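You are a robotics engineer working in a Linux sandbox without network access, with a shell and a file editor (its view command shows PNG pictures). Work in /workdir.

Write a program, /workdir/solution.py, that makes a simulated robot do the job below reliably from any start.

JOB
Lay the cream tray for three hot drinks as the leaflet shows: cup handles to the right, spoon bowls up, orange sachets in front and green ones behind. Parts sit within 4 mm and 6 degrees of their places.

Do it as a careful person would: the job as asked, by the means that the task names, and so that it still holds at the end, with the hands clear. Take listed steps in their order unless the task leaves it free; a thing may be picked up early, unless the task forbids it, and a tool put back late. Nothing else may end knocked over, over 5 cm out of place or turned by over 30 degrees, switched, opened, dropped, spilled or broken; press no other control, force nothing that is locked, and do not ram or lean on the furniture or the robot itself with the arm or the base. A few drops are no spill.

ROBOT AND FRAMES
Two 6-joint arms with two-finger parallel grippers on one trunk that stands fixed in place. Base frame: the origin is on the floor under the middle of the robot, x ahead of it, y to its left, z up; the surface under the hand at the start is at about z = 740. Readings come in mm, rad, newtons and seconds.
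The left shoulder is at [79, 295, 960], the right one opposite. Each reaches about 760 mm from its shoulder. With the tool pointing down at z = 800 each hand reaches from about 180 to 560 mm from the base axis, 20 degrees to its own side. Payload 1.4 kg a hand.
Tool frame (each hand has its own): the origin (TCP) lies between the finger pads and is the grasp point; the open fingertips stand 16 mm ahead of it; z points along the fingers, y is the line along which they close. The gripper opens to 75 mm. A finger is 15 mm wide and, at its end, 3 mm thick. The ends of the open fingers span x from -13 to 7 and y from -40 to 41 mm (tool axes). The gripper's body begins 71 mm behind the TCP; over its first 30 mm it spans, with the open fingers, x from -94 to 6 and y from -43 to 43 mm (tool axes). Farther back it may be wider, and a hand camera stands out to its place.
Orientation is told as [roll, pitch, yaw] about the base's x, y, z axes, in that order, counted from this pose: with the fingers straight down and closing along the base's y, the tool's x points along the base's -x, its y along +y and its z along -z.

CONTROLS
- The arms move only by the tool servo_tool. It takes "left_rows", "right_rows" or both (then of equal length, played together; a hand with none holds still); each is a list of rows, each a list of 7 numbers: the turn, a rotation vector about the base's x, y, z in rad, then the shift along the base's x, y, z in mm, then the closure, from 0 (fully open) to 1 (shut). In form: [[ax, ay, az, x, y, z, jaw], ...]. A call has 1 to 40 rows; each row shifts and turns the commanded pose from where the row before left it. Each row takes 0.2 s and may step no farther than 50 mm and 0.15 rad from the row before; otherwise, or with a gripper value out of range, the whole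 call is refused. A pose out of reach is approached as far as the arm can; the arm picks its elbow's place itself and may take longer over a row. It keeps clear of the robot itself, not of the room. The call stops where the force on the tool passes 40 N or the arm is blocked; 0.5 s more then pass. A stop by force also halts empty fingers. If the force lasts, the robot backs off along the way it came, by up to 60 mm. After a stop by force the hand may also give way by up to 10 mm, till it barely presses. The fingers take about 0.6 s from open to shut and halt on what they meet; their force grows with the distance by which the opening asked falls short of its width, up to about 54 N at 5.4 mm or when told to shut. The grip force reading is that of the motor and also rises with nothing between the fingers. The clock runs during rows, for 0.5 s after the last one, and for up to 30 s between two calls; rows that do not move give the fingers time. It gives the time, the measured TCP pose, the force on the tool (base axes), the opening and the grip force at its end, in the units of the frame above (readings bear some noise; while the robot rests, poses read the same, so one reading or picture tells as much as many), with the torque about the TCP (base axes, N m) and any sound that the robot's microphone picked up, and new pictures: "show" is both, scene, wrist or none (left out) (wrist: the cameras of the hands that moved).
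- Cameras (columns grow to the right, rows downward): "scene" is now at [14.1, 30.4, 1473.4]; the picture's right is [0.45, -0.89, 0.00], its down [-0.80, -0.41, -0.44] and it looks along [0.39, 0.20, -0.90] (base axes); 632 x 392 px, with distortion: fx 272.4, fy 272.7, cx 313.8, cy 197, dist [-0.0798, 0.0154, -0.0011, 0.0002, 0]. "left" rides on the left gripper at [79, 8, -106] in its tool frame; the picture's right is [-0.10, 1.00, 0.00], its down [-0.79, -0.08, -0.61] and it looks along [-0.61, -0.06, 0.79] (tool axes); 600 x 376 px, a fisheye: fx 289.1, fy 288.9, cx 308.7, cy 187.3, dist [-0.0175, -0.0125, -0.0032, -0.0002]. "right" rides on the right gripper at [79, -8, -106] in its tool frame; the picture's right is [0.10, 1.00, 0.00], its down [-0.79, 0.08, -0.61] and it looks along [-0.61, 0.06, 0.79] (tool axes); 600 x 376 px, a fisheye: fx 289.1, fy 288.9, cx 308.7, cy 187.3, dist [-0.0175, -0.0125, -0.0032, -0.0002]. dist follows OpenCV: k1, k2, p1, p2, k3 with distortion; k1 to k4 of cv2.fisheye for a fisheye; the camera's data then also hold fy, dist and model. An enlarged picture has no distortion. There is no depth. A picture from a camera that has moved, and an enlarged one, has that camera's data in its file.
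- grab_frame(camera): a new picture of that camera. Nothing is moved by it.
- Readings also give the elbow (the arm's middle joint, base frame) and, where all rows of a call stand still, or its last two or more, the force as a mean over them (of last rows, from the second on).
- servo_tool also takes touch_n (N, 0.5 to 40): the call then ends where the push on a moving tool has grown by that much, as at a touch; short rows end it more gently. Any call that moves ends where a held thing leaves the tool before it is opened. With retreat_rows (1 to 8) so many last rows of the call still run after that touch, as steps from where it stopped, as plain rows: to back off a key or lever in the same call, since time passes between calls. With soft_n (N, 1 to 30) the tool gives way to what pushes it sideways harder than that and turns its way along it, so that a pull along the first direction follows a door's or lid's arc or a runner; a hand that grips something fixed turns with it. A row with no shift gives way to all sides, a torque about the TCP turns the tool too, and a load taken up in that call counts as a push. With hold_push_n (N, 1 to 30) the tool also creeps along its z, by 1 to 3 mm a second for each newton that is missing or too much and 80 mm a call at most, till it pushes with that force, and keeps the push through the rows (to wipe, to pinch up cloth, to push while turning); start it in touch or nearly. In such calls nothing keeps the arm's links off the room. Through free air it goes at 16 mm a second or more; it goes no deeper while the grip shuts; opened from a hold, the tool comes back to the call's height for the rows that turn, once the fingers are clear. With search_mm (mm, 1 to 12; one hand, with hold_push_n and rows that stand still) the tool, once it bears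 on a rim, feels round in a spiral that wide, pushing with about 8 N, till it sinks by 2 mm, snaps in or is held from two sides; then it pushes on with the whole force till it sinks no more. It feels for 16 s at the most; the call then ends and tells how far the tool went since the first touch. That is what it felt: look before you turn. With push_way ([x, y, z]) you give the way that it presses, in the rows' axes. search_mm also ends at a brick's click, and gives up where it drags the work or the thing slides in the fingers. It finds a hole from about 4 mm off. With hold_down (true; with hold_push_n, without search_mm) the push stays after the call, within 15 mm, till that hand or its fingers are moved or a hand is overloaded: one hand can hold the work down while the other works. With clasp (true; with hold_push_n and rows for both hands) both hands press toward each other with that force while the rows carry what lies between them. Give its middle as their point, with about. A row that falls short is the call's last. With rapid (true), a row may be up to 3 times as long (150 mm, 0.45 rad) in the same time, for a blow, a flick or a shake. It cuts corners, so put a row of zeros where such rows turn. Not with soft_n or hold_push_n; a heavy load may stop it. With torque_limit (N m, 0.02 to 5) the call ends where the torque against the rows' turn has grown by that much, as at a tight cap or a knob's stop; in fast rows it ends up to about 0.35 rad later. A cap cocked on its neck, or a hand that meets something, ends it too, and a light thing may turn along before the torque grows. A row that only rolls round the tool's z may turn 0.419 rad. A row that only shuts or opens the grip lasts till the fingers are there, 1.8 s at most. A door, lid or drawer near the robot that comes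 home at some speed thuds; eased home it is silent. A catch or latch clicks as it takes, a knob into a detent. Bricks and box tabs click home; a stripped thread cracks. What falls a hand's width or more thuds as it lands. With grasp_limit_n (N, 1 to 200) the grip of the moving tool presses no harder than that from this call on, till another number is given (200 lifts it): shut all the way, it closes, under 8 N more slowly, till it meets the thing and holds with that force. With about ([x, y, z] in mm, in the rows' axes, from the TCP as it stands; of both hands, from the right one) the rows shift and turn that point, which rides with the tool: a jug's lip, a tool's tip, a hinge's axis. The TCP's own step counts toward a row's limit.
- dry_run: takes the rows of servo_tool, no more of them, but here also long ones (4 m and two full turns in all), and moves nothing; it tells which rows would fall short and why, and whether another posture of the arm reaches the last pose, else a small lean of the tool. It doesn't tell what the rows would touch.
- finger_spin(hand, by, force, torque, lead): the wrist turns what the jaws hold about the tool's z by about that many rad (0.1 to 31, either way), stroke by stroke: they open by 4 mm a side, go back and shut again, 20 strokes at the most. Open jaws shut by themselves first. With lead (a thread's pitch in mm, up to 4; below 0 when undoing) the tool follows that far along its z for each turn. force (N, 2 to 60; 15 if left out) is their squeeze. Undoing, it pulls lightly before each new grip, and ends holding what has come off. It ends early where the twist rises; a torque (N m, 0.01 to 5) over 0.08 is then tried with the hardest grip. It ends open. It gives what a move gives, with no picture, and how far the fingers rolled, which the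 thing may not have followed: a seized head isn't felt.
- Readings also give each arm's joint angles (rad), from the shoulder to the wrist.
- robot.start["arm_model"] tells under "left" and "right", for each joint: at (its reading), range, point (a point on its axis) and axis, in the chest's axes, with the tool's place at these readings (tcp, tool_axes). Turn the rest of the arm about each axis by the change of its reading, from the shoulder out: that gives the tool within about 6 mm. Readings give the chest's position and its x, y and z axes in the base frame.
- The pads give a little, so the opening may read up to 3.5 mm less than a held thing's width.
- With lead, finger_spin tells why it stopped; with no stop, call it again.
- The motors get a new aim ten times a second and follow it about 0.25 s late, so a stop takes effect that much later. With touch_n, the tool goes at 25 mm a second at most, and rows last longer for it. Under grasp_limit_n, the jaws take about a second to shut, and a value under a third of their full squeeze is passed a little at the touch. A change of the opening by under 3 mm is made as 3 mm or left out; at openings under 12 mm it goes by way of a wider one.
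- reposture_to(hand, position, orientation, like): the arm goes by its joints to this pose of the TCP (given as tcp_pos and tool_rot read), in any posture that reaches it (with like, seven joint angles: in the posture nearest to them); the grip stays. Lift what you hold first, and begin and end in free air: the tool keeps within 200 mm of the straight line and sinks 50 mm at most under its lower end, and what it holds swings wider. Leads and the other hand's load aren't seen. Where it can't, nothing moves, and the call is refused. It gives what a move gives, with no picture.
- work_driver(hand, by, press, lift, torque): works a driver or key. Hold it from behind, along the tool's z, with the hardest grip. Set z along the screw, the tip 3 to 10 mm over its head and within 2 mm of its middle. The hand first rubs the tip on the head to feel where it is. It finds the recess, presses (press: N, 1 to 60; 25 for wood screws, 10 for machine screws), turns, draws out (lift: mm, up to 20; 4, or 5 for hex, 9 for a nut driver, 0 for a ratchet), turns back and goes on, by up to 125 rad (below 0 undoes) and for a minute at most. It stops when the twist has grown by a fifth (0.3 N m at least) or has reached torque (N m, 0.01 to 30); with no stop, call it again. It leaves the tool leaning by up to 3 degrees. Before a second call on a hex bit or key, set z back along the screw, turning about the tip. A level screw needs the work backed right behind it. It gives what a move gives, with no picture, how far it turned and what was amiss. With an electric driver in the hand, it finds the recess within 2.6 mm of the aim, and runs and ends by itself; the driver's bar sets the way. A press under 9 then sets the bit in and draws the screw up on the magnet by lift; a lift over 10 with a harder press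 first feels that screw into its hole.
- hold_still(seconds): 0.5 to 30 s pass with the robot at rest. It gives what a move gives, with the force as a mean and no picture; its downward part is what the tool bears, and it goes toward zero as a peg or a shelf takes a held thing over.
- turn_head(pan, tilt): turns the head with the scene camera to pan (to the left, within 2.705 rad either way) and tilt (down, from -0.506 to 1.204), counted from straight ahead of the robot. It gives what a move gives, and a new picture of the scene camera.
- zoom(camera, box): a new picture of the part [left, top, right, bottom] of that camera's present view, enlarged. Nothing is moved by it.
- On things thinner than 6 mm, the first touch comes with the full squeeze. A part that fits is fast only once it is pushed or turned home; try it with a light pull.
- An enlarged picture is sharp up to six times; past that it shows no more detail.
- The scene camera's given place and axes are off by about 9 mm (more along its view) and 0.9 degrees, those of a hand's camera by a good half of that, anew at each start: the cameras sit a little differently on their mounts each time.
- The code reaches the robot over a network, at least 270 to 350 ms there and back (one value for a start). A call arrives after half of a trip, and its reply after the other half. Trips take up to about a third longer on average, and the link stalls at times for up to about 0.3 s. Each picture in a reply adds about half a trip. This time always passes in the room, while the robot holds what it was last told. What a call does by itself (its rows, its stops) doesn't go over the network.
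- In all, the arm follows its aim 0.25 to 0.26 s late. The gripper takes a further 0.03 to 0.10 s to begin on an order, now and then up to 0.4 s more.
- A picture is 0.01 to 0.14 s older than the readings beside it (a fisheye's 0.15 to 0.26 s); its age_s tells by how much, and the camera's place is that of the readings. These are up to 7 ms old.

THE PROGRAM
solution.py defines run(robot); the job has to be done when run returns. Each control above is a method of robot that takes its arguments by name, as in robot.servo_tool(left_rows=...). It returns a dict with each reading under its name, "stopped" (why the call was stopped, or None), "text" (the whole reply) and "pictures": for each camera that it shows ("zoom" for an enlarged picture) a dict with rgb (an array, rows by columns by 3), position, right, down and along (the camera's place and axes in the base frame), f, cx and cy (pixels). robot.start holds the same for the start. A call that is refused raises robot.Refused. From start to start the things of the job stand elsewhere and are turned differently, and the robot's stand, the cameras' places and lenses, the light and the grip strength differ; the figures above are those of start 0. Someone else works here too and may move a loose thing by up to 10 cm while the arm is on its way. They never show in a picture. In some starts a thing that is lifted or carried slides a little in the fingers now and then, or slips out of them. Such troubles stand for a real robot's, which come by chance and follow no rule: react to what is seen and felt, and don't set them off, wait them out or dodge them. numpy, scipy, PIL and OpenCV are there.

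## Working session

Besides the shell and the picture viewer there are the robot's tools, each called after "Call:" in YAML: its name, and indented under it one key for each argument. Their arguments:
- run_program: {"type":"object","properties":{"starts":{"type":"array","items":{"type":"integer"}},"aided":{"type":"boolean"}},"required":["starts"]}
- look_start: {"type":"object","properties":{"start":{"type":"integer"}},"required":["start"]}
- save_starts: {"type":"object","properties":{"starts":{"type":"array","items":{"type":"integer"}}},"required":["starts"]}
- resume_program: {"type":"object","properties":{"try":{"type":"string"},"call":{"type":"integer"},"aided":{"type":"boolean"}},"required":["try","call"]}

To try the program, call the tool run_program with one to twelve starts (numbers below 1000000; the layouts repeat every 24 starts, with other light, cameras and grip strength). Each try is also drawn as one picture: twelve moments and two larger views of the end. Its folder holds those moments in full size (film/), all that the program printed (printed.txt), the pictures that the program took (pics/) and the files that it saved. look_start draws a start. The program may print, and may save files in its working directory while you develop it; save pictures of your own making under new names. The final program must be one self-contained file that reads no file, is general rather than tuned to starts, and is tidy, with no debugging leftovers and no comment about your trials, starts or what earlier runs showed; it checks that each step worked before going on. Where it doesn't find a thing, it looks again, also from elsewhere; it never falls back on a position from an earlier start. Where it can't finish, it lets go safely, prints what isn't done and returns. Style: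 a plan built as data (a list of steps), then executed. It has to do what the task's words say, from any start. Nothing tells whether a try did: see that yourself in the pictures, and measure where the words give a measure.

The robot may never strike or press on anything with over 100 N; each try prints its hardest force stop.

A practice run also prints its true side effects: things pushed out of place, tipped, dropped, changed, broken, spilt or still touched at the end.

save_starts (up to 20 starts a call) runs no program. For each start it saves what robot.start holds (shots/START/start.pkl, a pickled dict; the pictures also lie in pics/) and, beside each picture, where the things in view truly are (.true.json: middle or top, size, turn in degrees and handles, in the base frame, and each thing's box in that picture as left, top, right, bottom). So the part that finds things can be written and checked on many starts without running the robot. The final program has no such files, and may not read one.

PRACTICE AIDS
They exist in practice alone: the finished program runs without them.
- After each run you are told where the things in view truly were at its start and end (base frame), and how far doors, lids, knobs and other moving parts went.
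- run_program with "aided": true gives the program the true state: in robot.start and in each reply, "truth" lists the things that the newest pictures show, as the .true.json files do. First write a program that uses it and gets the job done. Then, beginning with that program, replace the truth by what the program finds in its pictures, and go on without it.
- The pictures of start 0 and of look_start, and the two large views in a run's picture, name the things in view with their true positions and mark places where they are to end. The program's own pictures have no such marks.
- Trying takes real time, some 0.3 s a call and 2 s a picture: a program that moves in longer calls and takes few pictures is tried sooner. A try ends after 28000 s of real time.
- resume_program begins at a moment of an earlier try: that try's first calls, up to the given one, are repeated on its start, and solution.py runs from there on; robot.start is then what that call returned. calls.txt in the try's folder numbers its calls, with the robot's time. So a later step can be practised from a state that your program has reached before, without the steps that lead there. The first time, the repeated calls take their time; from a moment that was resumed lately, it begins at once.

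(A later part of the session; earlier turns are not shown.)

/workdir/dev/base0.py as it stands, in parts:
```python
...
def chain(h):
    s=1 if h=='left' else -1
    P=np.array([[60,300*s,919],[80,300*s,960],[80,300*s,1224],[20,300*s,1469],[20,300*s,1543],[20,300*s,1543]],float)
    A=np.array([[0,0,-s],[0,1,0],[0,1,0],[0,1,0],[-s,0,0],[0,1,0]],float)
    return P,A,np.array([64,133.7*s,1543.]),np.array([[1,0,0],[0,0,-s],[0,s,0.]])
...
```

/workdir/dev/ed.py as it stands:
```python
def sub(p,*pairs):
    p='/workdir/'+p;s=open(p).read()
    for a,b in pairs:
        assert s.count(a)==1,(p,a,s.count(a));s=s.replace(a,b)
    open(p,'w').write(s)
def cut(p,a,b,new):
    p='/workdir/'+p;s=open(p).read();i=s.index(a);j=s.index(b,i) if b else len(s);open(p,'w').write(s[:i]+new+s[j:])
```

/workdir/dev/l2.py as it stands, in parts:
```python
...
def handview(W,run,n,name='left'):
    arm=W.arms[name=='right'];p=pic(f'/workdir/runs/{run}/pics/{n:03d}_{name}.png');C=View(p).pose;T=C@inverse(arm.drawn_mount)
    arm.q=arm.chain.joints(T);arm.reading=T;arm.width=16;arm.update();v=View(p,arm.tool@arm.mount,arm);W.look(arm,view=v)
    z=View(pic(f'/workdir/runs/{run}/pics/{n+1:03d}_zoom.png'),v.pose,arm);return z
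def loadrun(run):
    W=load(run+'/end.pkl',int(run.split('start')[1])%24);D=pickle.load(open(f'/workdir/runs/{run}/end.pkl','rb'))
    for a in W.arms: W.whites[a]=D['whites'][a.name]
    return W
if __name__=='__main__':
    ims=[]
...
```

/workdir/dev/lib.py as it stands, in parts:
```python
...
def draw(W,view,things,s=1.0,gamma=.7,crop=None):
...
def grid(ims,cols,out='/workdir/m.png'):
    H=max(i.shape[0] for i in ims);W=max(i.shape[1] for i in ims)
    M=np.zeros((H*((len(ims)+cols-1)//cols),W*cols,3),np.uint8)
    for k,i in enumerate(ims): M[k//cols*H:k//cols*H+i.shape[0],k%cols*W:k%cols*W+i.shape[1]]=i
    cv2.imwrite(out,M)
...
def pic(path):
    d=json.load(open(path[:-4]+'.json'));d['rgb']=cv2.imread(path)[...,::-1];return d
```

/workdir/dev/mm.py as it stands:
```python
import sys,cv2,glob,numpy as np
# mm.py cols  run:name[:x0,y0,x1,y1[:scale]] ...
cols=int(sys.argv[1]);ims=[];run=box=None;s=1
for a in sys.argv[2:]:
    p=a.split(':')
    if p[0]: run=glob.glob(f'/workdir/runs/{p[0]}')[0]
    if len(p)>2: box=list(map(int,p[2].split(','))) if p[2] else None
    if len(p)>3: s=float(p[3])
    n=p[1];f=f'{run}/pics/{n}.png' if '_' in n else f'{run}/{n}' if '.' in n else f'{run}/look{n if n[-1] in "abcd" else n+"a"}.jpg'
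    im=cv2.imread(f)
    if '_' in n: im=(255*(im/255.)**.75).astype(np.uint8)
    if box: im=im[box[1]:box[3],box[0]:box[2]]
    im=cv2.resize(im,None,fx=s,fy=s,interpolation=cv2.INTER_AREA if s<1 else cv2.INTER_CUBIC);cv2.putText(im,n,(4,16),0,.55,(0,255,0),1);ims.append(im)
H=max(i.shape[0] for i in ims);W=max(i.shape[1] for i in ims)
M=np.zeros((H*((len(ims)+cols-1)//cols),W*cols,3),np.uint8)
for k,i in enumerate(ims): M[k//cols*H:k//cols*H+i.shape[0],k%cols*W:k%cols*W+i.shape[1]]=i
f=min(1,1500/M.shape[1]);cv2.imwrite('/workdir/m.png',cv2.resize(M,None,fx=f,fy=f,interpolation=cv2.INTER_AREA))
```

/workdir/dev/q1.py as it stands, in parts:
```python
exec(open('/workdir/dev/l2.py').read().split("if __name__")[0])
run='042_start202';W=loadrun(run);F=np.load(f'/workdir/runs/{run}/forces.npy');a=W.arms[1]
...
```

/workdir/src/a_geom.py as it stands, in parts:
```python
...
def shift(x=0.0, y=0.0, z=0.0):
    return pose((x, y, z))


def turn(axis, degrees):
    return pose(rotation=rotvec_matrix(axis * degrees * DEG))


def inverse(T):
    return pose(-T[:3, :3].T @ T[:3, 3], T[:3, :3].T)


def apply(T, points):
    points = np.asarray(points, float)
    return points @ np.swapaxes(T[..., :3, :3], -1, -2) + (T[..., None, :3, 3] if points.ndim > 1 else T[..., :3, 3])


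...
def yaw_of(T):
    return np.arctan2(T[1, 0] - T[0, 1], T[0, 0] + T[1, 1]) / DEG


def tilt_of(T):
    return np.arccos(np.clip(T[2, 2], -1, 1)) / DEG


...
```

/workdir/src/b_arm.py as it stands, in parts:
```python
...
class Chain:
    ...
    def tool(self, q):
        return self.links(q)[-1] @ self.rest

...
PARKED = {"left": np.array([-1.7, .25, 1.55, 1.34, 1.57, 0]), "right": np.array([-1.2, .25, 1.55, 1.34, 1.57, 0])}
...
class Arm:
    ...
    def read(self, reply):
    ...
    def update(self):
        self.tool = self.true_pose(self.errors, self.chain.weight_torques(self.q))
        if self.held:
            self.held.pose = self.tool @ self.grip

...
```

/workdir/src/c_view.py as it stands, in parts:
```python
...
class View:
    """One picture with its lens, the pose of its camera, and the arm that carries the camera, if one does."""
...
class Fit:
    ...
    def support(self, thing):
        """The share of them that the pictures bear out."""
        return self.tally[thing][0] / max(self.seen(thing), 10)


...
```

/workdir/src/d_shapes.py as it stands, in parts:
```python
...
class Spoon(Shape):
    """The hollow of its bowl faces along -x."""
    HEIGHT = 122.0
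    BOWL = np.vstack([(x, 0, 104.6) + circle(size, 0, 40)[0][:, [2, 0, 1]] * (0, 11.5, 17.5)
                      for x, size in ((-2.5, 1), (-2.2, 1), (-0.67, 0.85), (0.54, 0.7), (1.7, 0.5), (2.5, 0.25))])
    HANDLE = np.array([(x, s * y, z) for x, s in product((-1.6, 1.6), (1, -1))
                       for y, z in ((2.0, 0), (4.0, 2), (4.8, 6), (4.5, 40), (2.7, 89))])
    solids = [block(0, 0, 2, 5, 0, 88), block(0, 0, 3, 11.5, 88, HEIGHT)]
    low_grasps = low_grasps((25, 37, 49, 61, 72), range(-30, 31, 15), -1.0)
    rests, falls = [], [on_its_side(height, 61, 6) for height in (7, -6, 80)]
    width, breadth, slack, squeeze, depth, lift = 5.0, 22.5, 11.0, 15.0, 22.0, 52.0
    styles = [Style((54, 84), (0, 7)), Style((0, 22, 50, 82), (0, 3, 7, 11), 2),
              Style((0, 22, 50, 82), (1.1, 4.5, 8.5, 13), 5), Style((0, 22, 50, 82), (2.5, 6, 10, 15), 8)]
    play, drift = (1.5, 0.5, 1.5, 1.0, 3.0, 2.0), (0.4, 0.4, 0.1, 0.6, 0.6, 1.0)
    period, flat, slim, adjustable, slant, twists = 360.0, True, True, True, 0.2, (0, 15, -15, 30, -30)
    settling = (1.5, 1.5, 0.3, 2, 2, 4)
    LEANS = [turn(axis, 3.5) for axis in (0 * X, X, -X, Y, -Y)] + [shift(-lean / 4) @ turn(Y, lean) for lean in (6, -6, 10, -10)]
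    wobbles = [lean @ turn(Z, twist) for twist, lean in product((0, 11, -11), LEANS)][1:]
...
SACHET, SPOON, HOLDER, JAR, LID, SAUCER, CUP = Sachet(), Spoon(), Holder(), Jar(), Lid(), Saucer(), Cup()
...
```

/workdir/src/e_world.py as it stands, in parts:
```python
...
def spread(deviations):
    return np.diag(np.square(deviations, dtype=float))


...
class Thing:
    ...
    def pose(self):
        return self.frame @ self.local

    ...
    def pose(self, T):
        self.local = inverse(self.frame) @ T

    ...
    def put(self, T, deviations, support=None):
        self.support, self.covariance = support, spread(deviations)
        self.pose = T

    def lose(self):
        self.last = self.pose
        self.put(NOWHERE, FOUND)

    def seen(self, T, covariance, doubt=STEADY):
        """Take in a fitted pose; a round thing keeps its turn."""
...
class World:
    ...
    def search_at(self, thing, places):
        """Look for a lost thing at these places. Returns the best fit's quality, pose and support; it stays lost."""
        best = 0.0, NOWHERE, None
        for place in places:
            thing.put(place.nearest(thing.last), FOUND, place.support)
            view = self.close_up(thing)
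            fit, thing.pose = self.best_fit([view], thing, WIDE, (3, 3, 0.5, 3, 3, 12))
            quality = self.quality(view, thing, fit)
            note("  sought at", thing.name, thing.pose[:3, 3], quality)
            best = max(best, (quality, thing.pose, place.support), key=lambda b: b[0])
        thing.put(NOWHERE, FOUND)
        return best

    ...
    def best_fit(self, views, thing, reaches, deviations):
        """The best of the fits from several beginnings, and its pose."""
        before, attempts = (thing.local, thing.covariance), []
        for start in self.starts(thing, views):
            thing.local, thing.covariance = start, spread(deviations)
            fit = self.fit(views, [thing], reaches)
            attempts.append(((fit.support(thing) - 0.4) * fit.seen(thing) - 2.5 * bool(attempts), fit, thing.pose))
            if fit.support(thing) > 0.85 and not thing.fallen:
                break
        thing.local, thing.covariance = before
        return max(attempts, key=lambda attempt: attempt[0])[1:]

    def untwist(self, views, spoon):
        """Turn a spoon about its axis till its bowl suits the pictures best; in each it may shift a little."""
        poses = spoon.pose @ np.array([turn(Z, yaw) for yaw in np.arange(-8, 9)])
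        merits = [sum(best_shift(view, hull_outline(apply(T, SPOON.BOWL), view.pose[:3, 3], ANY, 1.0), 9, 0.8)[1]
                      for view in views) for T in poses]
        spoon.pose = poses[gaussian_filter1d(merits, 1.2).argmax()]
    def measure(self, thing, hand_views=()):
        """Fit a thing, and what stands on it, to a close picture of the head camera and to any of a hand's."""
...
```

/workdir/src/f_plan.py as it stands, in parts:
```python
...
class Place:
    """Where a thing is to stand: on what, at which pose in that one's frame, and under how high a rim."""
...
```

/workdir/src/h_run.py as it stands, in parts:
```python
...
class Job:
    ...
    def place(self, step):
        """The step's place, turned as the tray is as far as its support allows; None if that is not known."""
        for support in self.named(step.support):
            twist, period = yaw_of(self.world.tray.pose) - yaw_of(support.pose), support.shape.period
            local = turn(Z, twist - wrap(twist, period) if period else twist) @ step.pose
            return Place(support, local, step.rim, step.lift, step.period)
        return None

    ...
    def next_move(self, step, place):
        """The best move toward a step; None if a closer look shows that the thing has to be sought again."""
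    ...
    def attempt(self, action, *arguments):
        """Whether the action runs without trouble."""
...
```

```bash
cd /workdir; for f in runs/03[4-7]_*/log.txt runs/042_*/log.txt; do awk -v f=$(echo $f | cut -d/ -f2) '/^=====/{s=($2=="spoon")} s&&/^route/{r=$0} s&&/^  width/{w=w" "$2} /^=====/{if(w!="")printf "[%s ]",w; w=""} END{print "", f}' $f; done
```

```text
[ 3.1 4.4 ][ 4.4 ][ 4.6 ][ 3.1 4.4 ][ 4.6 ][ 3.1 4.4 ][ 4.4 ][ 4.6 ][ 4.6 ][ 4.6 ][ 4.6 ][ 4.6 ][ 4.6 ][ 4.6 ][ 4.4 ][ 4.6 ][ 4.6 ][ 4.4 ][ 4.6 ][ 4.6 ][ 4.6 ][ 4.6 ][ 4.4 ][ 4.6 ][ 4.6 ][ 4.4 ][ 4.6 ][ 4.6 ][ 4.4 ][ 4.4 ] 034_start109
[ 3.0 4.5 ][ 3.0 4.8 ][ 3.0 4.5 ][ 4.5 ] 034_start128
[ 3.0 4.5 ][ 3.0 4.5 ][ 4.4 ][ 3.0 4.5 ] 034_start136
[ 3.0 4.5 ][ 3.0 4.6 ][ 4.7 ][ 3.0 4.7 ][ 4.6 ] 034_start139
[ 3.1 4.4 ][ 4.8 ][ 3.1 4.4 ][ 4.4 ][ 3.1 4.8 ][ 4.8 ][ 4.8 ] 034_start145
[ 3.0 4.6 ][ 3.0 4.6 ][ 4.6 ][ 3.0 4.6 ] 034_start150
[ 21.7 ][ 4.7 ][ 3.2 4.7 ][ 3.0 21.8 ][ 4.7 ][ 4.7 ][ 4.5 ] 035_start103
[ 17.1 ][ 3.8 ] 035_start104
[ 3.1 4.6 ][ 21.8 ][ 21.8 ][ 3.1 4.4 ][ 4.4 ][ 3.1 4.6 ][ 4.6 ][ 4.4 ][ 21.8 ][ 4.6 ][ 4.6 ][ 4.6 ][ 4.4 ][ 4.6 ][ 4.4 ][ 4.6 ][ 4.6 ][ 4.6 ][ 4.6 ][ 4.4 ][ 4.6 ][ 4.6 ][ 4.6 ][ 4.6 ][ 22.0 ][ 4.4 ][ 21.6 ][ 21.8 ][ 21.8 ][ 4.4 ][ 21.8 ] 035_start109
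[ 3.0 4.5 ][ 4.6 ][ 3.0 4.6 ] 035_start124
[ 3.0 4.5 ][ 3.0 4.5 ][ 3.0 4.8 ] 035_start128
[ 2.9 4.6 ][ 3.0 4.4 ][ 2.9 21.7 ][ 4.6 ] 035_start143
[ 3.1 4.8 ] 035_start145
[ 3.0 4.6 ][ 3.0 4.6 ][ 3.0 4.8 ][ 21.7 ][ 4.6 ][ 4.6 ][ 4.6 ] 035_start150
[ 3.0 4.6 ][ 3.0 4.6 ][ 3.0 4.6 ][ 4.6 ][ 4.6 ] 036_start104
[ 3.1 4.6 ][ 21.8 ][ 3.1 4.6 ][ 3.1 4.6 ][ 4.6 ][ 4.4 ][ 21.6 ] 036_start109
[ 3.0 4.6 ][ 21.8 ][ 3.0 4.6 ][ 3.0 4.6 ][ 4.6 ] 036_start124
[ 3.1 4.8 ][ 3.1 4.8 ][ 2.7 4.4 ][ 21.8 ][ 4.8 ] 036_start145
 037_start127
 037_start133
 037_start136
 037_start139
[ 3.1 4.7 ][ 2.9 4.7 ][ 3.1 4.4 ][ 4.4 ] 042_start200
[ 2.9 4.5 ][ 4.8 ][ 2.9 4.8 ][ 2.9 4.8 ][ 4.5 ][ 0.0 ][ 0.0 ] 042_start202
[ 3.0 4.6 ][ 20.9 ][ 3.0 4.6 ][ 4.6 ][ 3.0 4.6 ][ 4.6 ][ 4.6 ][ 21.6 ][ 21.6 ][ 4.6 ] 042_start205
[ 3.0 4.6 ][ 2.9 4.6 ][ 4.5 ][ 4.5 ] 042_start207
```

```bash
cd /workdir; ls runs/042_start202/pics | grep -E "^10[3-6][0-9]_.*png" | tr '\n' ' '; sed -n 1,130p src/d_shapes.py
```

```text
1044_left.png 1053_left.png 1054_zoom.png 1057_left.png 1058_zoom.png 1060_left.png 1061_zoom.png 1063_zoom.png 1064_zoom.png 1065_zoom.png 1068_left.png 1069_zoom.png 
# ------------------------------------------------------------------ shapes
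# Each shape has its origin under the middle of its foot, with z up.

TABLE, MAT = 740.0, 749.0
FINGERTIP = 15.5


@dataclass(eq=False)
class Solid:
    """A box, or a cylinder about its z axis."""
    frame: np.ndarray
    half: np.ndarray
    round: bool = False

    def moved(self, T):
        return Solid(T @ self.frame, self.half, self.round)

    def distance(self, points):
        p = np.abs(apply(inverse(self.frame), points))
        d = p - self.half
        if self.round:
            d = np.stack([np.hypot(p[..., 0], p[..., 1]) - self.half[0], d[..., 2]], -1)
        return np.linalg.norm(np.maximum(d, 0), axis=-1) + np.minimum(d.max(-1), 0)

    def hides(self, points, eye, margin=0.0):
        local, half = inverse(self.frame), self.half + margin
        p = apply(local, points)
        d = apply(local, eye) - p + 1e-7
        near, far = np.sort([(-half - p) / d, (half - p) / d], axis=0)
        near, far = near.max(-1), far.min(-1)
        if self.round:
            length = (d[:, :2] ** 2).sum(1)
            middle = -(p * d)[:, :2].sum(1) / length
            chord = np.sqrt(np.maximum(middle ** 2 - ((p[:, :2] ** 2).sum(1) - half[0] ** 2) / length, 0))
            near, far = np.maximum(near, middle - chord), np.minimum(far, middle + chord)
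        return (far > near) & (far > 0) & (near < 1)

    def skin(self):
        """Points all over the surface."""
        axes = [np.linspace(-h, h, int(h / 7) + 2) for h in self.half]
        if self.round:
            points = np.vstack([circle(self.half[0], z, int(self.half[0] / 2) + 6)[0] for z in axes[2]])
        else:
            points = np.array(list(product(*axes)))
        return apply(self.frame, points)


def block(x, y, half_x, half_y, bottom, top):
    return Solid(shift(x, y, (bottom + top) / 2), np.array([half_x, half_y, (top - bottom) / 2]))


def drum(radius, bottom, top, x=0.0, y=0.0):
    return Solid(shift(x, y, (bottom + top) / 2), np.array([radius, radius, (top - bottom) / 2]), True)


def facing(eye, at, normal):
    """Cosine between a surface's normal and the way to the eye."""
    return (unit(eye - at) * normal).sum(-1)


def circle(radius, z, count):
    """Points, tangents and radial directions of a level circle."""
    a = np.linspace(0, 2 * np.pi, count, endpoint=False)
    radial = np.c_[np.cos(a), np.sin(a), np.zeros(count)]
    return radius * radial + z * Z, radial[:, [1, 0, 2]] * [-1, 1, 0], radial


def ring(radius, z, way, kind, weight=1.0, count=40):
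    at, along, radial = circle(radius, z, count)
    return Edges.of(at, along, way * radial, kind, weight)


def segment(a, b, out, kind, weight=1.0, count=8):
    a, b = np.asarray(a, float), np.asarray(b, float)
    return Edges.of(a + ((np.arange(count) + 0.5) / count)[:, None] * (b - a), unit(b - a), out, kind, weight)


def rectangle(centre, half, z):
    """The four sides of a level rectangle: both ends, the outward direction and the half length."""
    for out, along, a, b in ((X, Y, *half), (-X, Y, *half), (Y, X, *half[::-1]), (-Y, X, *half[::-1])):
        middle = np.array([*centre, z]) + out * a
        yield middle - along * b, middle + along * b, out, b


def turned_outline(profile, eye, kind, count=48):
    """The silhouette of a convex turned body, whose profile (radius, z) runs from bottom to top."""
    profile = np.array(profile, float)
    slopes = [(0, -1)] + [unit([dz, -dr]) for dr, dz in np.diff(profile, axis=0)] + [(0, 1)]
    parts = []
    for (radius, z), below, above in zip(profile, slopes, slopes[1:]):
        at, along, radial = circle(radius, z, count)
        first, second = (n[0] * radial + n[1] * Z for n in (below, above))
        parts.append(Edges.of(at, along, unit(first + second), kind)[facing(eye, at, first) * facing(eye, at, second) < 0])
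    for (r0, z0), (r1, z1) in zip(profile, profile[1:]):
        cosine = (r0 + (r1 - r0) / (z1 - z0) * (eye[2] - z0)) / max(norm(eye[:2]), 1e-6)
        for way in (1, -1) if abs(cosine) < 1 else ():
            angle = np.arctan2(eye[1], eye[0]) + way * np.arccos(cosine)
            out = np.array([np.cos(angle), np.sin(angle), 0])
            steps = int((z1 - z0) / 5 * np.sqrt(1 - unit(eye - z0 * Z)[2] ** 2)) + 1
            parts.append(segment(r0 * out + z0 * Z, r1 * out + z1 * Z, out, kind, 1, steps))
    return Edges.join(parts)


def hull_outline(points, eye, kind, spacing):
    """The silhouette of the convex hull of these points."""
    sight = unit(points.mean(0) - eye)
    plane = np.linalg.svd(sight[None])[2][1:]
    flat = (points - eye) @ plane.T / ((points - eye) @ sight)[:, None] * norm(points.mean(0) - eye)
    order = cv2.convexHull(flat.astype(np.float32), returnPoints=False).ravel()
    order = np.r_[order, order[0]]
    marks = np.r_[0, np.cumsum(np.linalg.norm(np.diff(flat[order], axis=0), axis=1))]
    s = np.linspace(0, marks[-1], int(marks[-1] / spacing) + 4, endpoint=False)
    at, before, after = (np.array([np.interp(s + d, marks[:-1], c, period=marks[-1]) for c in points[order[:-1]].T]).T
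                         for d in (0, -0.5, 0.5))
    out = unit(np.cross(after - before, sight))
    return Edges.of(at, unit(after - before), out * np.sign((out * (at - points.mean(0))).sum(1, keepdims=True)), kind)


def near_side(edges, eye):
    return edges[facing(eye, edges.at, unit(edges.at * [1, 1, 0])) > 0.1]


def from_above(edges, eye):
    """The edges of a mouth tell nothing to an eye that sees it edge on."""
    return edges[facing(eye, edges.at, Z) > 0.2]


def band_outline(inner, outer, bottom, top, eye, kind, count=32):
    """The outer and inner silhouettes of a low ring."""
```

```bash
cd /workdir; grep -B3 "width 2[01]" runs/042_start205/log.txt runs/036_start109/log.txt runs/036_start145/log.txt| cut -c1-200; grep -B3 "width 17.1" runs/035_start104/log.txt | cut -c1-200
```

```text
runs/042_start205/log.txt-  approach [-0.2  0.1  1.1  0.2 -0.2 -0.5]
runs/042_start205/log.txt-L120 c762 cam[-0.2 0.4 -0.2 0.0 0.0 -0.0] sspo 0.94/53 [0.2 0.0 -0.0 -0.1 0.0 0.1] hhol 0.78/192 [-0.0 -0.3 0.1 0.0 -0.0 0.1] tray 1.00/29
runs/042_start205/log.txt-  at [ 0.1 -0.8  0.4  0.1  0.1 -1.0] [-2.1  0.4  0.4]
runs/042_start205/log.txt:  width 20.9
--
runs/042_start205/log.txt-  approach [-0.1 -0.8 -0.4  0.2 -0.1  0.6]
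runs/042_start205/log.txt-L201 c1244 cam[-0.2 0.1 -0.2 0.0 -0.0 -0.0] sspo 0.90/41 [0.1 0.0 0.0 -0.1 -0.0 0.1] hhol 0.73/151 [-0.1 0.1 0.1 -0.0 -0.0 -0.5] tray 0.95/120
runs/042_start205/log.txt-  at [0.4 0.1 0.4 0.2 0.0 0.1] [-1.4  0.9  1.1]
runs/042_start205/log.txt:  width 21.6
--
runs/042_start205/log.txt-  approach [-0.4  0.7 -0.8  0.1  0.2  0.2]
runs/042_start205/log.txt-L212 c1289 cam[0.0 -0.1 -0.1 -0.0 0.0 -0.0] sspo 0.79/29 [-0.0 -0.0 -0.0 -0.1 0.0 -0.2] hhol 0.81/119 [-0.0 0.0 0.1 0.0 -0.0 -0.0] tray 0.89/277
runs/042_start205/log.txt-  at [-0.8 -0.3  0.7 -0.3  0.2  0.2] [-1.0 -0.9  1.9]
runs/042_start205/log.txt:  width 21.6
--
runs/036_start109/log.txt-  approach [ 0.4 -0.7 -0.9 -0.1  0.5  0.3]
runs/036_start109/log.txt-L129 c832 cam[0.1 0.1 -0.0 0.0 -0.0 -0.0] sspo 0.94/36 [0.0 -0.1 0.0 -0.0 0.1 -0.3] hhol 0.70/191 [-0.1 -0.2 0.0 0.0 -0.0 0.1] tray 0.96/27
runs/036_start109/log.txt-  at [-0.6 -0.3 -0.3 -0.1  0.7 -0.6] [-1.1 -0.2  0.4]
runs/036_start109/log.txt:  width 21.8
--
runs/036_start109/log.txt-  approach [ 0.7 -2.1  0.9 -0.3 -0.2 -0.0]
runs/036_start109/log.txt-L263 c1576 cam[0.1 0.7 -0.3 0.0 -0.0 -0.0] sspo 0.82/28 [-0.0 0.0 -0.0 -0.2 -0.1 0.1] hhol 0.70/150 [0.0 -0.6 0.1 0.0 0.0 0.1] tray 0.58/96
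runs/036_start109/log.txt-  at [ 1.3 -0.0  3.2 -0.5 -0.5  0.4] [ 1.9  0.9 -0.6]
runs/036_start109/log.txt:  width 21.6
--
runs/036_start145/log.txt-  approach [ 1.1 -1.3 -1.2  0.3 -0.1  1.3]
runs/036_start145/log.txt-L150! c934 cam[-0.1 -0.1 -0.0 -0.0 0.0 -0.0] sspo 0.79/33 [0.0 0.0 -0.0 -0.3 -0.1 0.7] hhol 0.65/181 [-0.2 0.1 0.0 -0.0 -0.0 -0.9] tray 0.95/115
runs/036_start145/log.txt-  at [ 0.0  0.7  0.3 -0.2  0.1  1.2] [-1.3  0.9  0.6]
runs/036_start145/log.txt:  width 21.8
  approach [-2.6  0.7 -0.2 -0.2 -0.3 -1.8]
L094! c569 cam[1.0 -1.6 0.8 -0.1 -0.4 -0.2] sspo 0.66/32 [-0.1 -0.2 -0.0 0.4 -1.8 4.0] ssta 0.86/35 [-0.4 1.7 -0.3 0.0 0.0 0.4] tray 0.84/99
  at [-3.7  1.1 -1.6  0.3 10.9  2.9] [ -0.6 -20.4  23.3]
  width 17.1
```

```bash
cd /workdir; python3 dev/mm.py 4 042_start202:170a:280,60,600,360:1.2 042_start205:120a:280,60,600,360:1.2 042_start205:201a:280,60,600,360:1.2 042_start205:212a:280,60,600,360:1.2 036_start109:129a:280,60,600,360:1.2 036_start109:263a:280,60,600,360:1.2 036_start145:150a:280,60,600,360:1.2 042_start202:1044_left:187,40,400,240:1.8
```

```text
(no output)
```

View /workdir/m.png

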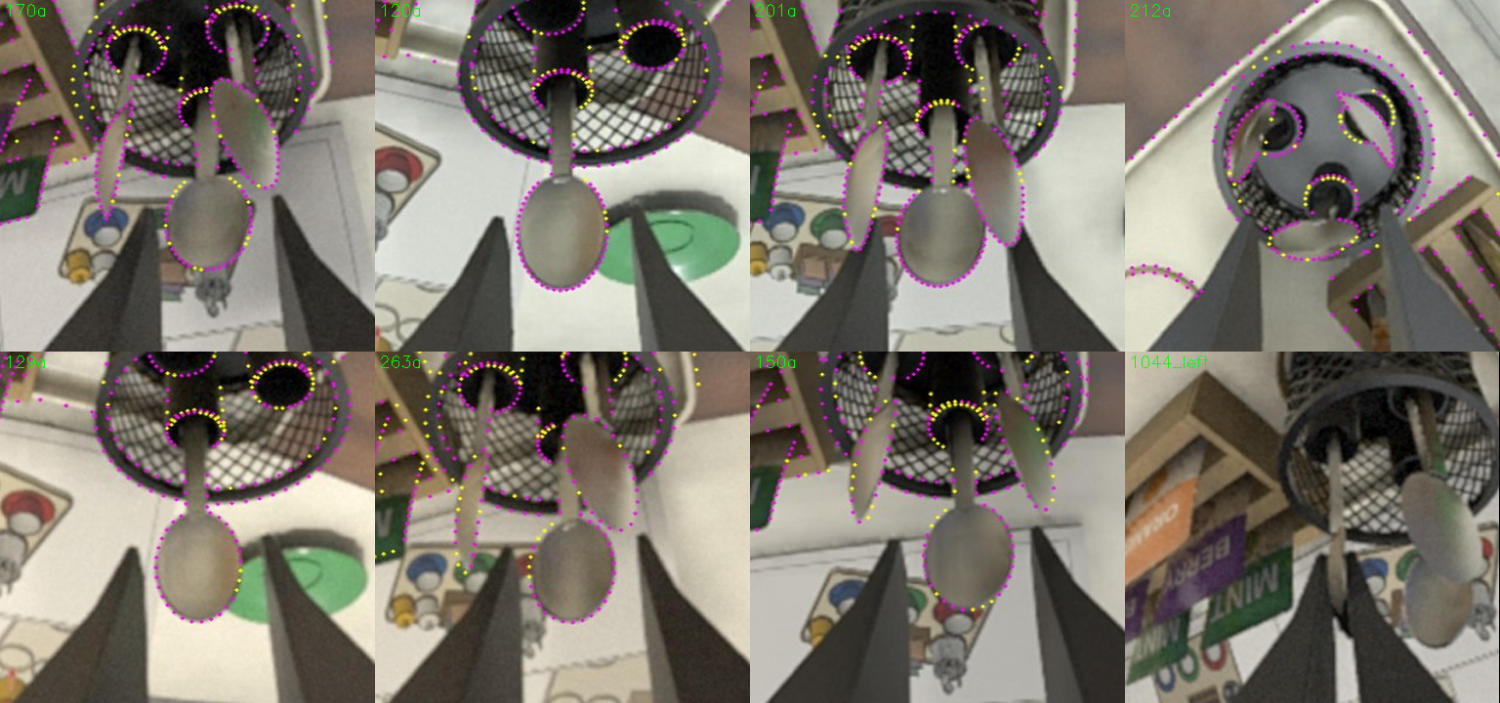

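```bash
cd /workdir; cat > dev/e.py <<'E'
exec(open('ed.py').read())
sub('src/d_shapes.py',("for height in (7, -6, 80)]","for height in (7, -6)]"))
sub('src/e_world.py',('''        before, attempts = (thing.local, thing.covariance), []
        for start in self.starts(thing, views):
            thing.local, thing.covariance = start, spread(deviations)
            fit = self.fit(views, [thing], reaches)
            attempts.append(((fit.support(thing) - 0.4) * fit.seen(thing) - 2.5 * bool(attempts), fit, thing.pose))
            if fit.support(thing) > 0.85 and not thing.fallen:
                break
        thing.local, thing.covariance = before
        return max(attempts, key=lambda attempt: attempt[0])[1:]
''','''        before, attempts = (thing.local, thing.covariance), []
        spun = [thing.local @ lean @ turn(Z, twist) for twist, lean in product(range(30, 360, 30), SPOON.LEANS[:5])]
        for starts in self.starts(thing, views), spun:
            for start in starts:
                thing.local, thing.covariance = start, spread(deviations)
                fit = self.fit(views, [thing], reaches)
                attempts.append(((fit.support(thing) - 0.4) * fit.seen(thing) - 2.5 * bool(attempts), fit, thing.pose))
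                if fit.support(thing) > 0.85 and not thing.fallen:
                    break
            thing.local, thing.covariance = before
            _, fit, T = max(attempts, key=lambda attempt: attempt[0])
            if fit.support(thing) > 0.65 or thing.fallen or not thing.shape.slim:
                break
        return fit, T
'''))
E
cd dev; python3 e.py; cd ..; ls runs/042_start202/pics | grep -E "^1(0[6-9]|1[0-2])[0-9]_.*png" | tr '\n' ' '; cat dev/t4.py | head -40; sed -n 1,75p src/e_world.py
```

```text
1060_left.png 1061_zoom.png 1063_zoom.png 1064_zoom.png 1065_zoom.png 1068_left.png 1069_zoom.png 1070_zoom.png 1072_left.png 1081_left.png 1083_left.png 1089_left.png 1092_left.png 1102_left.png 1103_zoom.png 1106_left.png 1107_zoom.png 1109_left.png 1110_zoom.png 1112_zoom.png 1113_zoom.png 1114_zoom.png 1117_left.png 1118_zoom.png 1119_zoom.png 1121_left.png 1128_left.png exec(open('/workdir/dev/t2.py').read().split("if __na"+"me__")[0])
class Refused(Exception): pass
def job(s,W=None):
    W=W or world(s);W.robot.Refused=Refused;J=Job(W.robot,make_plan());J.world,J.arms,J.hands=W,W.arms,Hands(W);return J

# ------------------------------------------------------------------ what the robot knows of its table

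WORK_AREA = np.array([[180.0, -580.0], [820.0, 880.0]])
PLATE_FRONT, PLATE_TOP = 163.5, 860.0      # the plate that carries the arms
HEAD_POSES = ((0.3, 1.0), (0.1, 0.9), (0.6, 0.9))      # pan and tilt
NOWHERE = shift(z=-3000)
HEAD_CAMERA_SPREAD = (9, 9, 12, 1, 1, 1)
STEADY = (1e-3,) * 6
FOUND, FOUND_LEVEL = (10, 10, 4, 8, 8, 8), (8, 8, 0.3, 0.1, 0.1, 5)
TRAY_DRIFT = (0.5, 0.5, 1e-3, 1e-3, 1e-3, 0.15)
SEEN_FROM_AFAR = (2.5, 2.5, 2.0, 1.0, 1.0, 2.0)
SLIDING = np.array([1, 0, 1, 0, 1, 0])      # the ways in which a thing can slide between the fingers
SEEN_WELL, SEEN_IN_PART, BORNE_OUT = 25, 18, 0.5
CREAM = np.array([1.0, 0.98, 0.88])


def spread(deviations):
    return np.diag(np.square(deviations, dtype=float))


def anywhere(points):
    return np.ones(points.shape[:-1])


def shaded(points, eye, spheres):
    """Which of the points lie behind one of the spheres; those round the eye itself do not count."""
    ranges = np.linalg.norm(points - eye, axis=1, keepdims=True)
    centres, radii = spheres[:, :3] - eye, spheres[:, 3]
    distances = np.linalg.norm(centres, axis=1)
    ahead = (points - eye) / ranges @ centres.T
    crossed = (distances ** 2 - ahead ** 2 < radii ** 2) & (ahead > 0) & (ahead < ranges + radii)
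    return crossed[:, distances > radii + 15].any(1)


@dataclass(eq=False)
class Thing:
    """A thing whose pose is kept in the frame of its support, so that it moves along with that."""
    name: str
    shape: Shape
    colour: int = ANY
    local: np.ndarray = None
    covariance: np.ndarray = None
    support: "Thing" = None
    last: np.ndarray = None     # its pose when it was lost
    backdrop: list = ()         # the head's pictures from when it was last seen standing
    refuted: tuple = ()         # poses in which it seemed to lie, till a closer look

    @property
    def lost(self):
        return self.pose[2, 3] < 0

    @property
    def fallen(self):
        return tilt_of(self.pose) > 50

    @property
    def grasps(self):
        """Its shape's grasps and, if it has fallen over, those from above."""
        up = self.pose[2, :3]
        low = turn(Z, np.arctan2(-up[1], -up[0]) / DEG) @ self.shape.low_grasps
        return np.vstack([self.shape.grasps, low]) if self.fallen else self.shape.grasps

    @property
    def lift(self):
        """How far it has to be lifted to be clear of all that stands round it."""
        return max(self.shape.lift, self.support.shape.wall if self.support else 0)

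    @property
    def frame(self):
        return self.support.pose if self.support else np.eye(4)

    @property
    def pose(self):
        return self.frame @ self.local
```

```bash
cd /workdir; cat > dev/q2.py <<'E'
exec(open('/workdir/dev/l2.py').read().split("if __name__")[0])
run='042_start202';W=loadrun(run)
H=[t for t in W.things if t.name=='holder'][0]
t=[x for x in W.things if x.shape is SPOON and not x.support][0]
def reset(): t.put(H.pose@HOLDER.TUBES[0]@shift(z=3)@turn(Z,-8),(1,1,.3,1,1,2),H)
reset()
V=[handview(W,run,n) for n in (1106,1109)];h=View(pic(f'/workdir/runs/{run}/pics/1112_zoom.png'),W.scene.pose)
for a in W.arms: a.q=PARKED[a.name];a.reading=a.chain.tool(a.q);a.update()
W.zoom=lambda *a:h
def note(*w):
    if w[0]=='measure': T=inverse(W.tray.pose)@w[1].pose;print(w[1].name,round(w[2].support(w[1]),2),w[2].seen(w[1]),apply(T,w[1].shape.middle),yaw_of(T),tilt_of(T))
    if w[0]=='  sought at': print(w)
t0=time.time();W.measure(H,V);print(time.time()-t0)
ims=[cv2.resize(draw(W,v,[t],1),(430,430)) for v in (h,*V)]
reset();t.lose();t0=time.time();q,T,s=W.search_at(t,[Place(H,HOLDER.TUBES[0]@shift(z=3),period=30)]);print(q,yaw_of(T),time.time()-t0)
grid(ims,3)
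E
python3 dev/q2.py; grep -n "def grid" -A6 dev/lib.py
```

```text
holder 0.74 392.0 [ 71.93 148.75  41.05] -1.2674376720121219 0.0
spoon 0.84 98.0 [ 91.93 148.47  69.12] -0.7117833839427139 0.8371898535504639
spoon 0.95 115.0 [ 61.59 131.61  69.83] -121.88735108422927 0.43778222595978145
spoon 0.87 111.0 [ 60.98 165.85  69.35] 119.18976998704157 1.1930713855705544
3.674893617630005
('  sought at', 'spoon', array([559.93, 299.96, 757.06]), np.float64(1.0))
1.0 -4.7878139803717294 0.044226646423339844
16:def grid(ims,cols,out='/workdir/m.png'):
17-    H=max(i.shape[0] for i in ims);W=max(i.shape[1] for i in ims)
18-    M=np.zeros((H*((len(ims)+cols-1)//cols),W*cols,3),np.uint8)
19-    for k,i in enumerate(ims): M[k//cols*H:k//cols*H+i.shape[0],k%cols*W:k%cols*W+i.shape[1]]=i
20-    cv2.imwrite(out,M)
21-import json
22-def pic(path):
```

```bash
cd /workdir; ls runs/042_start202/pics | grep -E "^11[2-6][0-9]_.*png" | tr '\n' ' '
```

```text
1121_left.png 1128_left.png 1142_left.png 1144_zoom.png 1146_left.png 1147_zoom.png 1149_zoom.png 1150_zoom.png 1151_zoom.png 1152_zoom.png 1153_zoom.png 1154_zoom.png 1155_zoom.png 1156_zoom.png 1158_left.png 1159_zoom.png 1161_left.png 1162_zoom.png 1164_zoom.png 1167_right.png 1168_zoom.png 1169_zoom.png 
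```

```bash
cd /workdir; sed -i "s/(1106,1109)/(1143,1146)/; s/1112_zoom/1149_zoom/" dev/q2.py; cp runs/042_start202/pics/1142_left.png runs/042_start202/pics/1143_left.png;  cp runs/042_start202/pics/1142_left.json runs/042_start202/pics/1143_left.json; python3 dev/q2.py
```

```text
holder 0.69 391.0 [ 70.25 148.11  40.84] -0.47465064670358026 0.0
spoon 0.82 111.0 [ 88.81 151.86  68.81] 98.06089714768784 3.2538440333034364
spoon 0.94 113.0 [ 62.1  129.78  69.63] -118.46100483551152 2.037173813225669
spoon 0.92 117.0 [ 58.76 165.44  69.06] 120.737495915573 1.5184367786978066
9.883163690567017
('  sought at', 'spoon', array([558.85, 298.59, 756.83]), np.float64(0.72))
0.72 0.07059231870467975 1.1163287162780762
```

View /workdir/m.png

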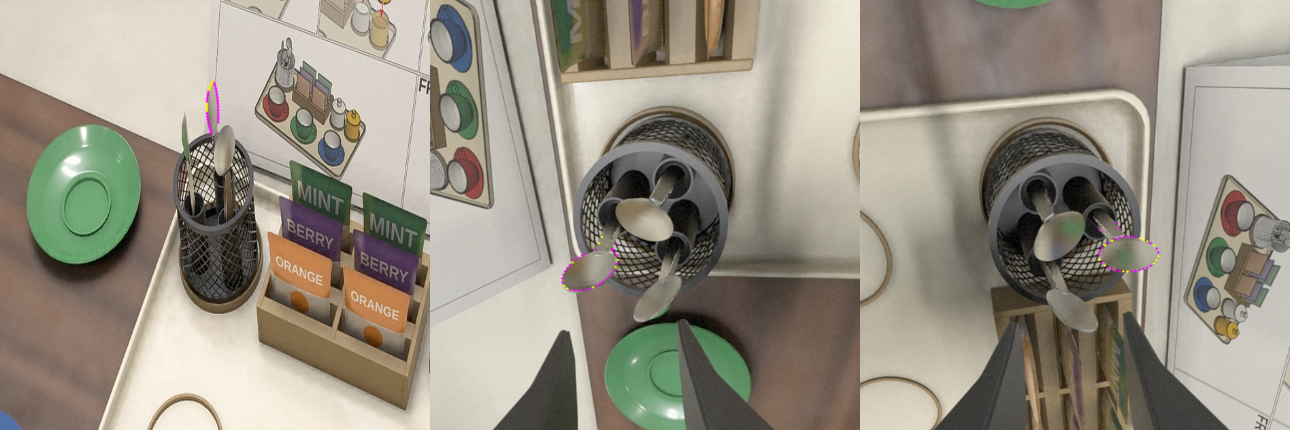

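```bash
cd /workdir; grep -h "sought at spoon" runs/03[3-9]*/log.txt runs/04*/log.txt | awk '{print $NF}' | sort -n | uniq -c | tr '\n' ';'; echo; grep -H "sought at spoon" runs/03[5-9]*/log.txt runs/04*/log.txt | awk '$NF>0.6' | cut -c1-110 | head -30
cat >> dev/q2.py <<'E'
reset();W.measure(H,V);J=job(10,W)
def note(*w):
    if w[0]=='route': print(w)
st=[s for s in J.plan if s.name=='spoon'][0];t0=time.time();m=J.next_move(st,J.place(st));print(m.cost,m.arm.name,m.passed,m.in_place,yaw_of(m.goal.pose),m.grasp,time.time()-t0)
E
python3 dev/q2.py | tail -7
```

```text
      1 0.16;      1 0.22;      1 0.27;      2 0.29;      2 0.32;      1 0.33;      1 0.35;      1 0.38;      1 0.39;      1 0.4;      1 0.56;      1 0.59;      1 0.6;      2 0.64;      1 0.67;      1 0.69;      2 0.72;      1 0.75;      1 0.77;      1 0.86;      3 0.88;
runs/039_start156/log.txt:  sought at spoon [557.2 315.0 756.6] 0.67
runs/039_start156/log.txt:  sought at spoon [525.7 299.0 756.6] 0.88
runs/039_start156/log.txt:  sought at spoon [529.3 332.2 756.6] 0.72
runs/039_start156/log.txt:  sought at spoon [556.7 315.2 756.6] 0.69
runs/039_start156/log.txt:  sought at spoon [526.3 299.7 756.6] 0.86
runs/039_start156/log.txt:  sought at spoon [529.6 332.2 756.6] 0.72
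runs/039_start161/log.txt:  sought at spoon [487.8 396.2 756.6] 0.88
runs/039_start161/log.txt:  sought at spoon [487.0 428.2 756.6] 0.75
runs/039_start161/log.txt:  sought at spoon [519.1 411.4 756.6] 0.64
runs/039_start161/log.txt:  sought at spoon [487.6 396.5 756.6] 0.88
runs/039_start161/log.txt:  sought at spoon [491.8 429.3 756.6] 0.77
spoon 0.94 113.0 [ 61.87 129.74  69.97] -117.75723570598257 2.0899729831549014
spoon 0.88 113.0 [ 58.66 165.48  69.38] 121.3237870843898 1.5210378387448185
('route', 'spoon', np.float64(5.7), 'left', True, False)
5.673731701408965 left False None 0.0 [[ -0.     1.     0.    -0.  ]
 [  0.94   0.    -0.34   2.57]
 [ -0.34   0.    -0.94 113.05]
 [  0.     0.     0.     1.  ]] 0.5697007179260254
```

```bash
cd /workdir; grep -H "^measure.*spoon" runs/03[5-6]*/log.txt runs/039*/log.txt runs/04*/log.txt | awk '{for(i=1;i<=NF;i++) if($i=="mine") t=$(i+5); split($4,a,"/"); if (t<50 && a[1]<0.74) print}' | cut -c1-150 | head -50;  grep -h "^measure.*spoon" runs/03[5-6]*/log.txt runs/042*/log.txt | wc -l
```

```text
runs/035_start104/log.txt:measure L095 spoon 0.37/38 #2 0.29 mine 21.1 -430.9 65.4 -25.4 1.6 TRUE 32.0 -431.0 64.0 0.0 10.0
runs/035_start109/log.txt:measure L209 spoon 0.64/61 #6 0.48 mine 80.9 151.8 67.9 3.4 8.3 TRUE 86.0 148.0 69.0 -1.0 6.0
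runs/035_start109/log.txt:measure L209 spoon 0.68/65 #4 0.56 mine 61.5 161.8 68.5 118.6 3.3 TRUE 60.0 163.0 69.0 101.0 2.0
runs/035_start109/log.txt:measure L220 spoon 0.55/42 #0 0.55 mine 82.0 152.1 68.4 8.7 8.7 TRUE 88.0 148.0 69.0 2.0 6.0
runs/035_start109/log.txt:measure L220 spoon 0.65/62 #0 0.65 mine 61.9 162.9 69.1 118.7 1.5 TRUE 60.0 164.0 69.0 104.0 0.0
runs/035_start109/log.txt:measure L233 spoon 0.53/58 #0 0.53 mine 80.5 154.4 67.8 6.3 8.6 TRUE 87.0 151.0 69.0 5.0 6.0
runs/035_start109/log.txt:measure L233 spoon 0.62/64 #0 0.62 mine 58.0 168.0 68.4 119.3 3.3 TRUE 57.0 168.0 69.0 125.0 3.0
runs/035_start109/log.txt:measure L244 spoon 0.57/56 #0 0.57 mine 79.8 153.6 67.9 7.9 8.5 TRUE 86.0 151.0 69.0 5.0 6.0
runs/035_start109/log.txt:measure L244 spoon 0.73/64 #0 0.73 mine 56.4 166.7 68.3 126.1 4.0 TRUE 56.0 167.0 69.0 127.0 3.0
runs/035_start109/log.txt:measure L253 spoon 0.69/52 #1 0.54 mine 84.9 148.8 68.2 4.9 7.8 TRUE 89.0 149.0 69.0 -1.0 6.0
runs/035_start109/log.txt:measure L253 spoon 0.71/66 #4 0.53 mine 63.6 165.4 68.7 122.0 0.2 TRUE 63.0 166.0 69.0 121.0 0.0
runs/035_start109/log.txt:measure L264 spoon 0.73/63 #0 0.73 mine 60.5 168.0 68.7 117.3 3.7 TRUE 61.0 168.0 69.0 120.0 4.0
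runs/035_start109/log.txt:measure L388 spoon 0.59/63 #2 0.51 mine 57.8 165.9 68.4 120.9 3.7 TRUE 58.0 169.0 69.0 122.0 4.0
runs/035_start109/log.txt:measure L399 spoon 0.55/65 #0 0.55 mine 57.3 166.4 68.7 120.5 3.7 TRUE 58.0 169.0 69.0 124.0 5.0
runs/035_start109/log.txt:measure L406 spoon 0.55/65 #0 0.55 mine 57.6 167.7 68.6 122.6 3.7 TRUE 58.0 169.0 69.0 125.0 5.0
runs/035_start109/log.txt:measure L417 spoon 0.71/63 #0 0.71 mine 58.4 170.1 68.0 124.2 4.3 TRUE 57.0 169.0 69.0 126.0 5.0
runs/035_start109/log.txt:measure L446 spoon 0.71/59 #0 0.71 mine 85.6 148.4 68.7 -3.9 2.7 TRUE 87.0 148.0 69.0 -4.0 5.0
runs/035_start109/log.txt:measure L482 spoon 0.72/68 #0 0.72 mine 64.0 167.1 69.0 113.7 1.5 TRUE 64.0 167.0 69.0 114.0 2.0
runs/035_start109/log.txt:measure L559 spoon 0.72/67 #0 0.72 mine 62.1 166.0 69.0 113.8 0.3 TRUE 61.0 166.0 69.0 114.0 0.0
runs/035_start124/log.txt:measure L140 spoon 0.72/61 #0 0.72 mine 89.4 148.0 68.3 1.0 0.7 TRUE 89.0 148.0 69.0 2.0 0.0
runs/035_start128/log.txt:measure L141 spoon 0.73/60 #0 0.73 mine 88.6 148.6 68.8 0.4 3.5 TRUE 89.0 149.0 69.0 -1.0 3.0
runs/035_start128/log.txt:measure L141 spoon 0.73/64 #0 0.73 mine 63.9 163.2 68.6 119.4 1.6 TRUE 63.0 164.0 69.0 121.0 2.0
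runs/035_start128/log.txt:measure L253 spoon 0.66/59 #0 0.66 mine 88.5 148.3 68.9 -0.7 3.4 TRUE 88.0 149.0 69.0 -1.0 3.0
runs/036_start104/log.txt:measure L143 spoon 0.60/68 mine 94.2 150.9 68.2 0.4 2.8 TRUE 94.0 151.0 69.0 14.0 4.0
runs/036_start109/log.txt:measure L153 spoon 0.66/65 mine 92.1 147.7 68.3 -2.1 0.7 TRUE 93.0 147.0 69.0 -1.0 0.0
runs/036_start109/log.txt:measure L253 spoon 0.73/64 mine 91.9 148.5 69.2 -4.0 1.1 TRUE 94.0 148.0 69.0 -2.0 0.0
runs/036_start109/log.txt:measure L253 spoon 0.71/72 mine 62.5 131.8 69.0 -120.6 0.6 TRUE 62.0 131.0 69.0 239.0 0.0
runs/036_start109/log.txt:measure L260 spoon 0.73/64 mine 91.3 147.8 69.5 -8.3 1.9 TRUE 94.0 148.0 69.0 -2.0 0.0
runs/036_start109/log.txt:measure L271 spoon 0.62/64 mine 93.1 147.4 68.9 -0.4 0.5 TRUE 95.0 147.0 69.0 6.0 0.0
runs/036_start109/log.txt:measure L271 spoon 0.72/65 mine 64.0 165.5 68.9 116.1 0.5 TRUE 64.0 166.0 69.0 117.0 0.0
runs/036_start109/log.txt:measure L307 spoon 0.72/64 mine 93.4 146.8 68.9 0.6 0.6 TRUE 95.0 147.0 69.0 6.0 0.0
runs/036_start109/log.txt:measure L321 spoon 0.73/64 mine 91.1 148.5 68.7 4.0 0.4 TRUE 92.0 149.0 69.0 7.0 0.0
runs/036_start124/log.txt:measure L232 spoon 0.70/66 mine 61.9 164.4 68.2 120.9 0.6 TRUE 61.0 165.0 69.0 123.0 0.0
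runs/036_start145/log.txt:measure L147 spoon 0.68/72 mine 92.8 149.7 68.3 -1.6 5.1 TRUE 93.0 149.0 69.0 6.0 4.0
runs/036_start145/log.txt:measure L147 spoon 0.58/74 mine 62.6 132.9 68.5 -118.5 1.6 TRUE 61.0 132.0 69.0 238.0 0.0
runs/039_start156/log.txt:measure L054 spoon 0.69/93 mine 88.7 149.2 68.9 0.4 3.3 TRUE 89.0 150.0 69.0 2.0 3.0
runs/039_start156/log.txt:measure L065 spoon 0.73/108 mine 61.8 134.4 67.6 13.8 1.8 TRUE 95.0 150.0 69.0 3.0 1.0
runs/039_start156/log.txt:measure L071 spoon 0.73/105 mine 65.2 134.8 67.5 0.9 3.8 TRUE 95.0 150.0 69.0 3.0 1.0
runs/039_start156/log.txt:measure L152 spoon 0.73/113 mine 50.9 149.1 67.0 -149.6 11.8 TRUE 67.0 172.0 69.0 72.0 4.0
runs/039_start156/log.txt:measure L152 spoon 0.63/106 mine 70.7 158.6 67.9 94.0 12.1 TRUE 67.0 172.0 69.0 72.0 4.0
runs/039_start161/log.txt:measure L061 spoon 0.73/102 mine 61.1 129.6 68.6 9.6 3.4 TRUE 92.0 150.0 69.0 0.0 1.0
runs/039_start161/log.txt:measure L085 spoon 0.71/110 mine 59.6 128.0 68.2 39.1 3.7 TRUE 92.0 150.0 69.0 0.0 1.0
runs/040_start176/log.txt:measure L031 spoon 0.55/83 mine -402.3 -148.6 -3688.0 0.0 0.0 TRUE 67.0 -431.0 65.0 -1.0 0.0
runs/042_start202/log.txt:measure L146 spoon 0.73/106 mine 56.3 125.9 67.3 -106.9 11.6 
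runs/042_start202/log.txt:measure L173 spoon 0.53/99 mine 89.3 147.8 69.2 -1.2 0.9 
runs/042_start202/log.txt:measure L182 spoon 0.61/144 mine -458.7 -168.6 -3688.0 1.8 0.0 
runs/042_start202/log.txt:measure L185 spoon 0.53/211 mine -458.7 -168.6 -3688.0 1.8 0.0 
runs/042_start202/log.txt:measure L188 spoon 0.57/134 mine -458.7 -168.6 -3688.0 1.8 0.0 
353
```

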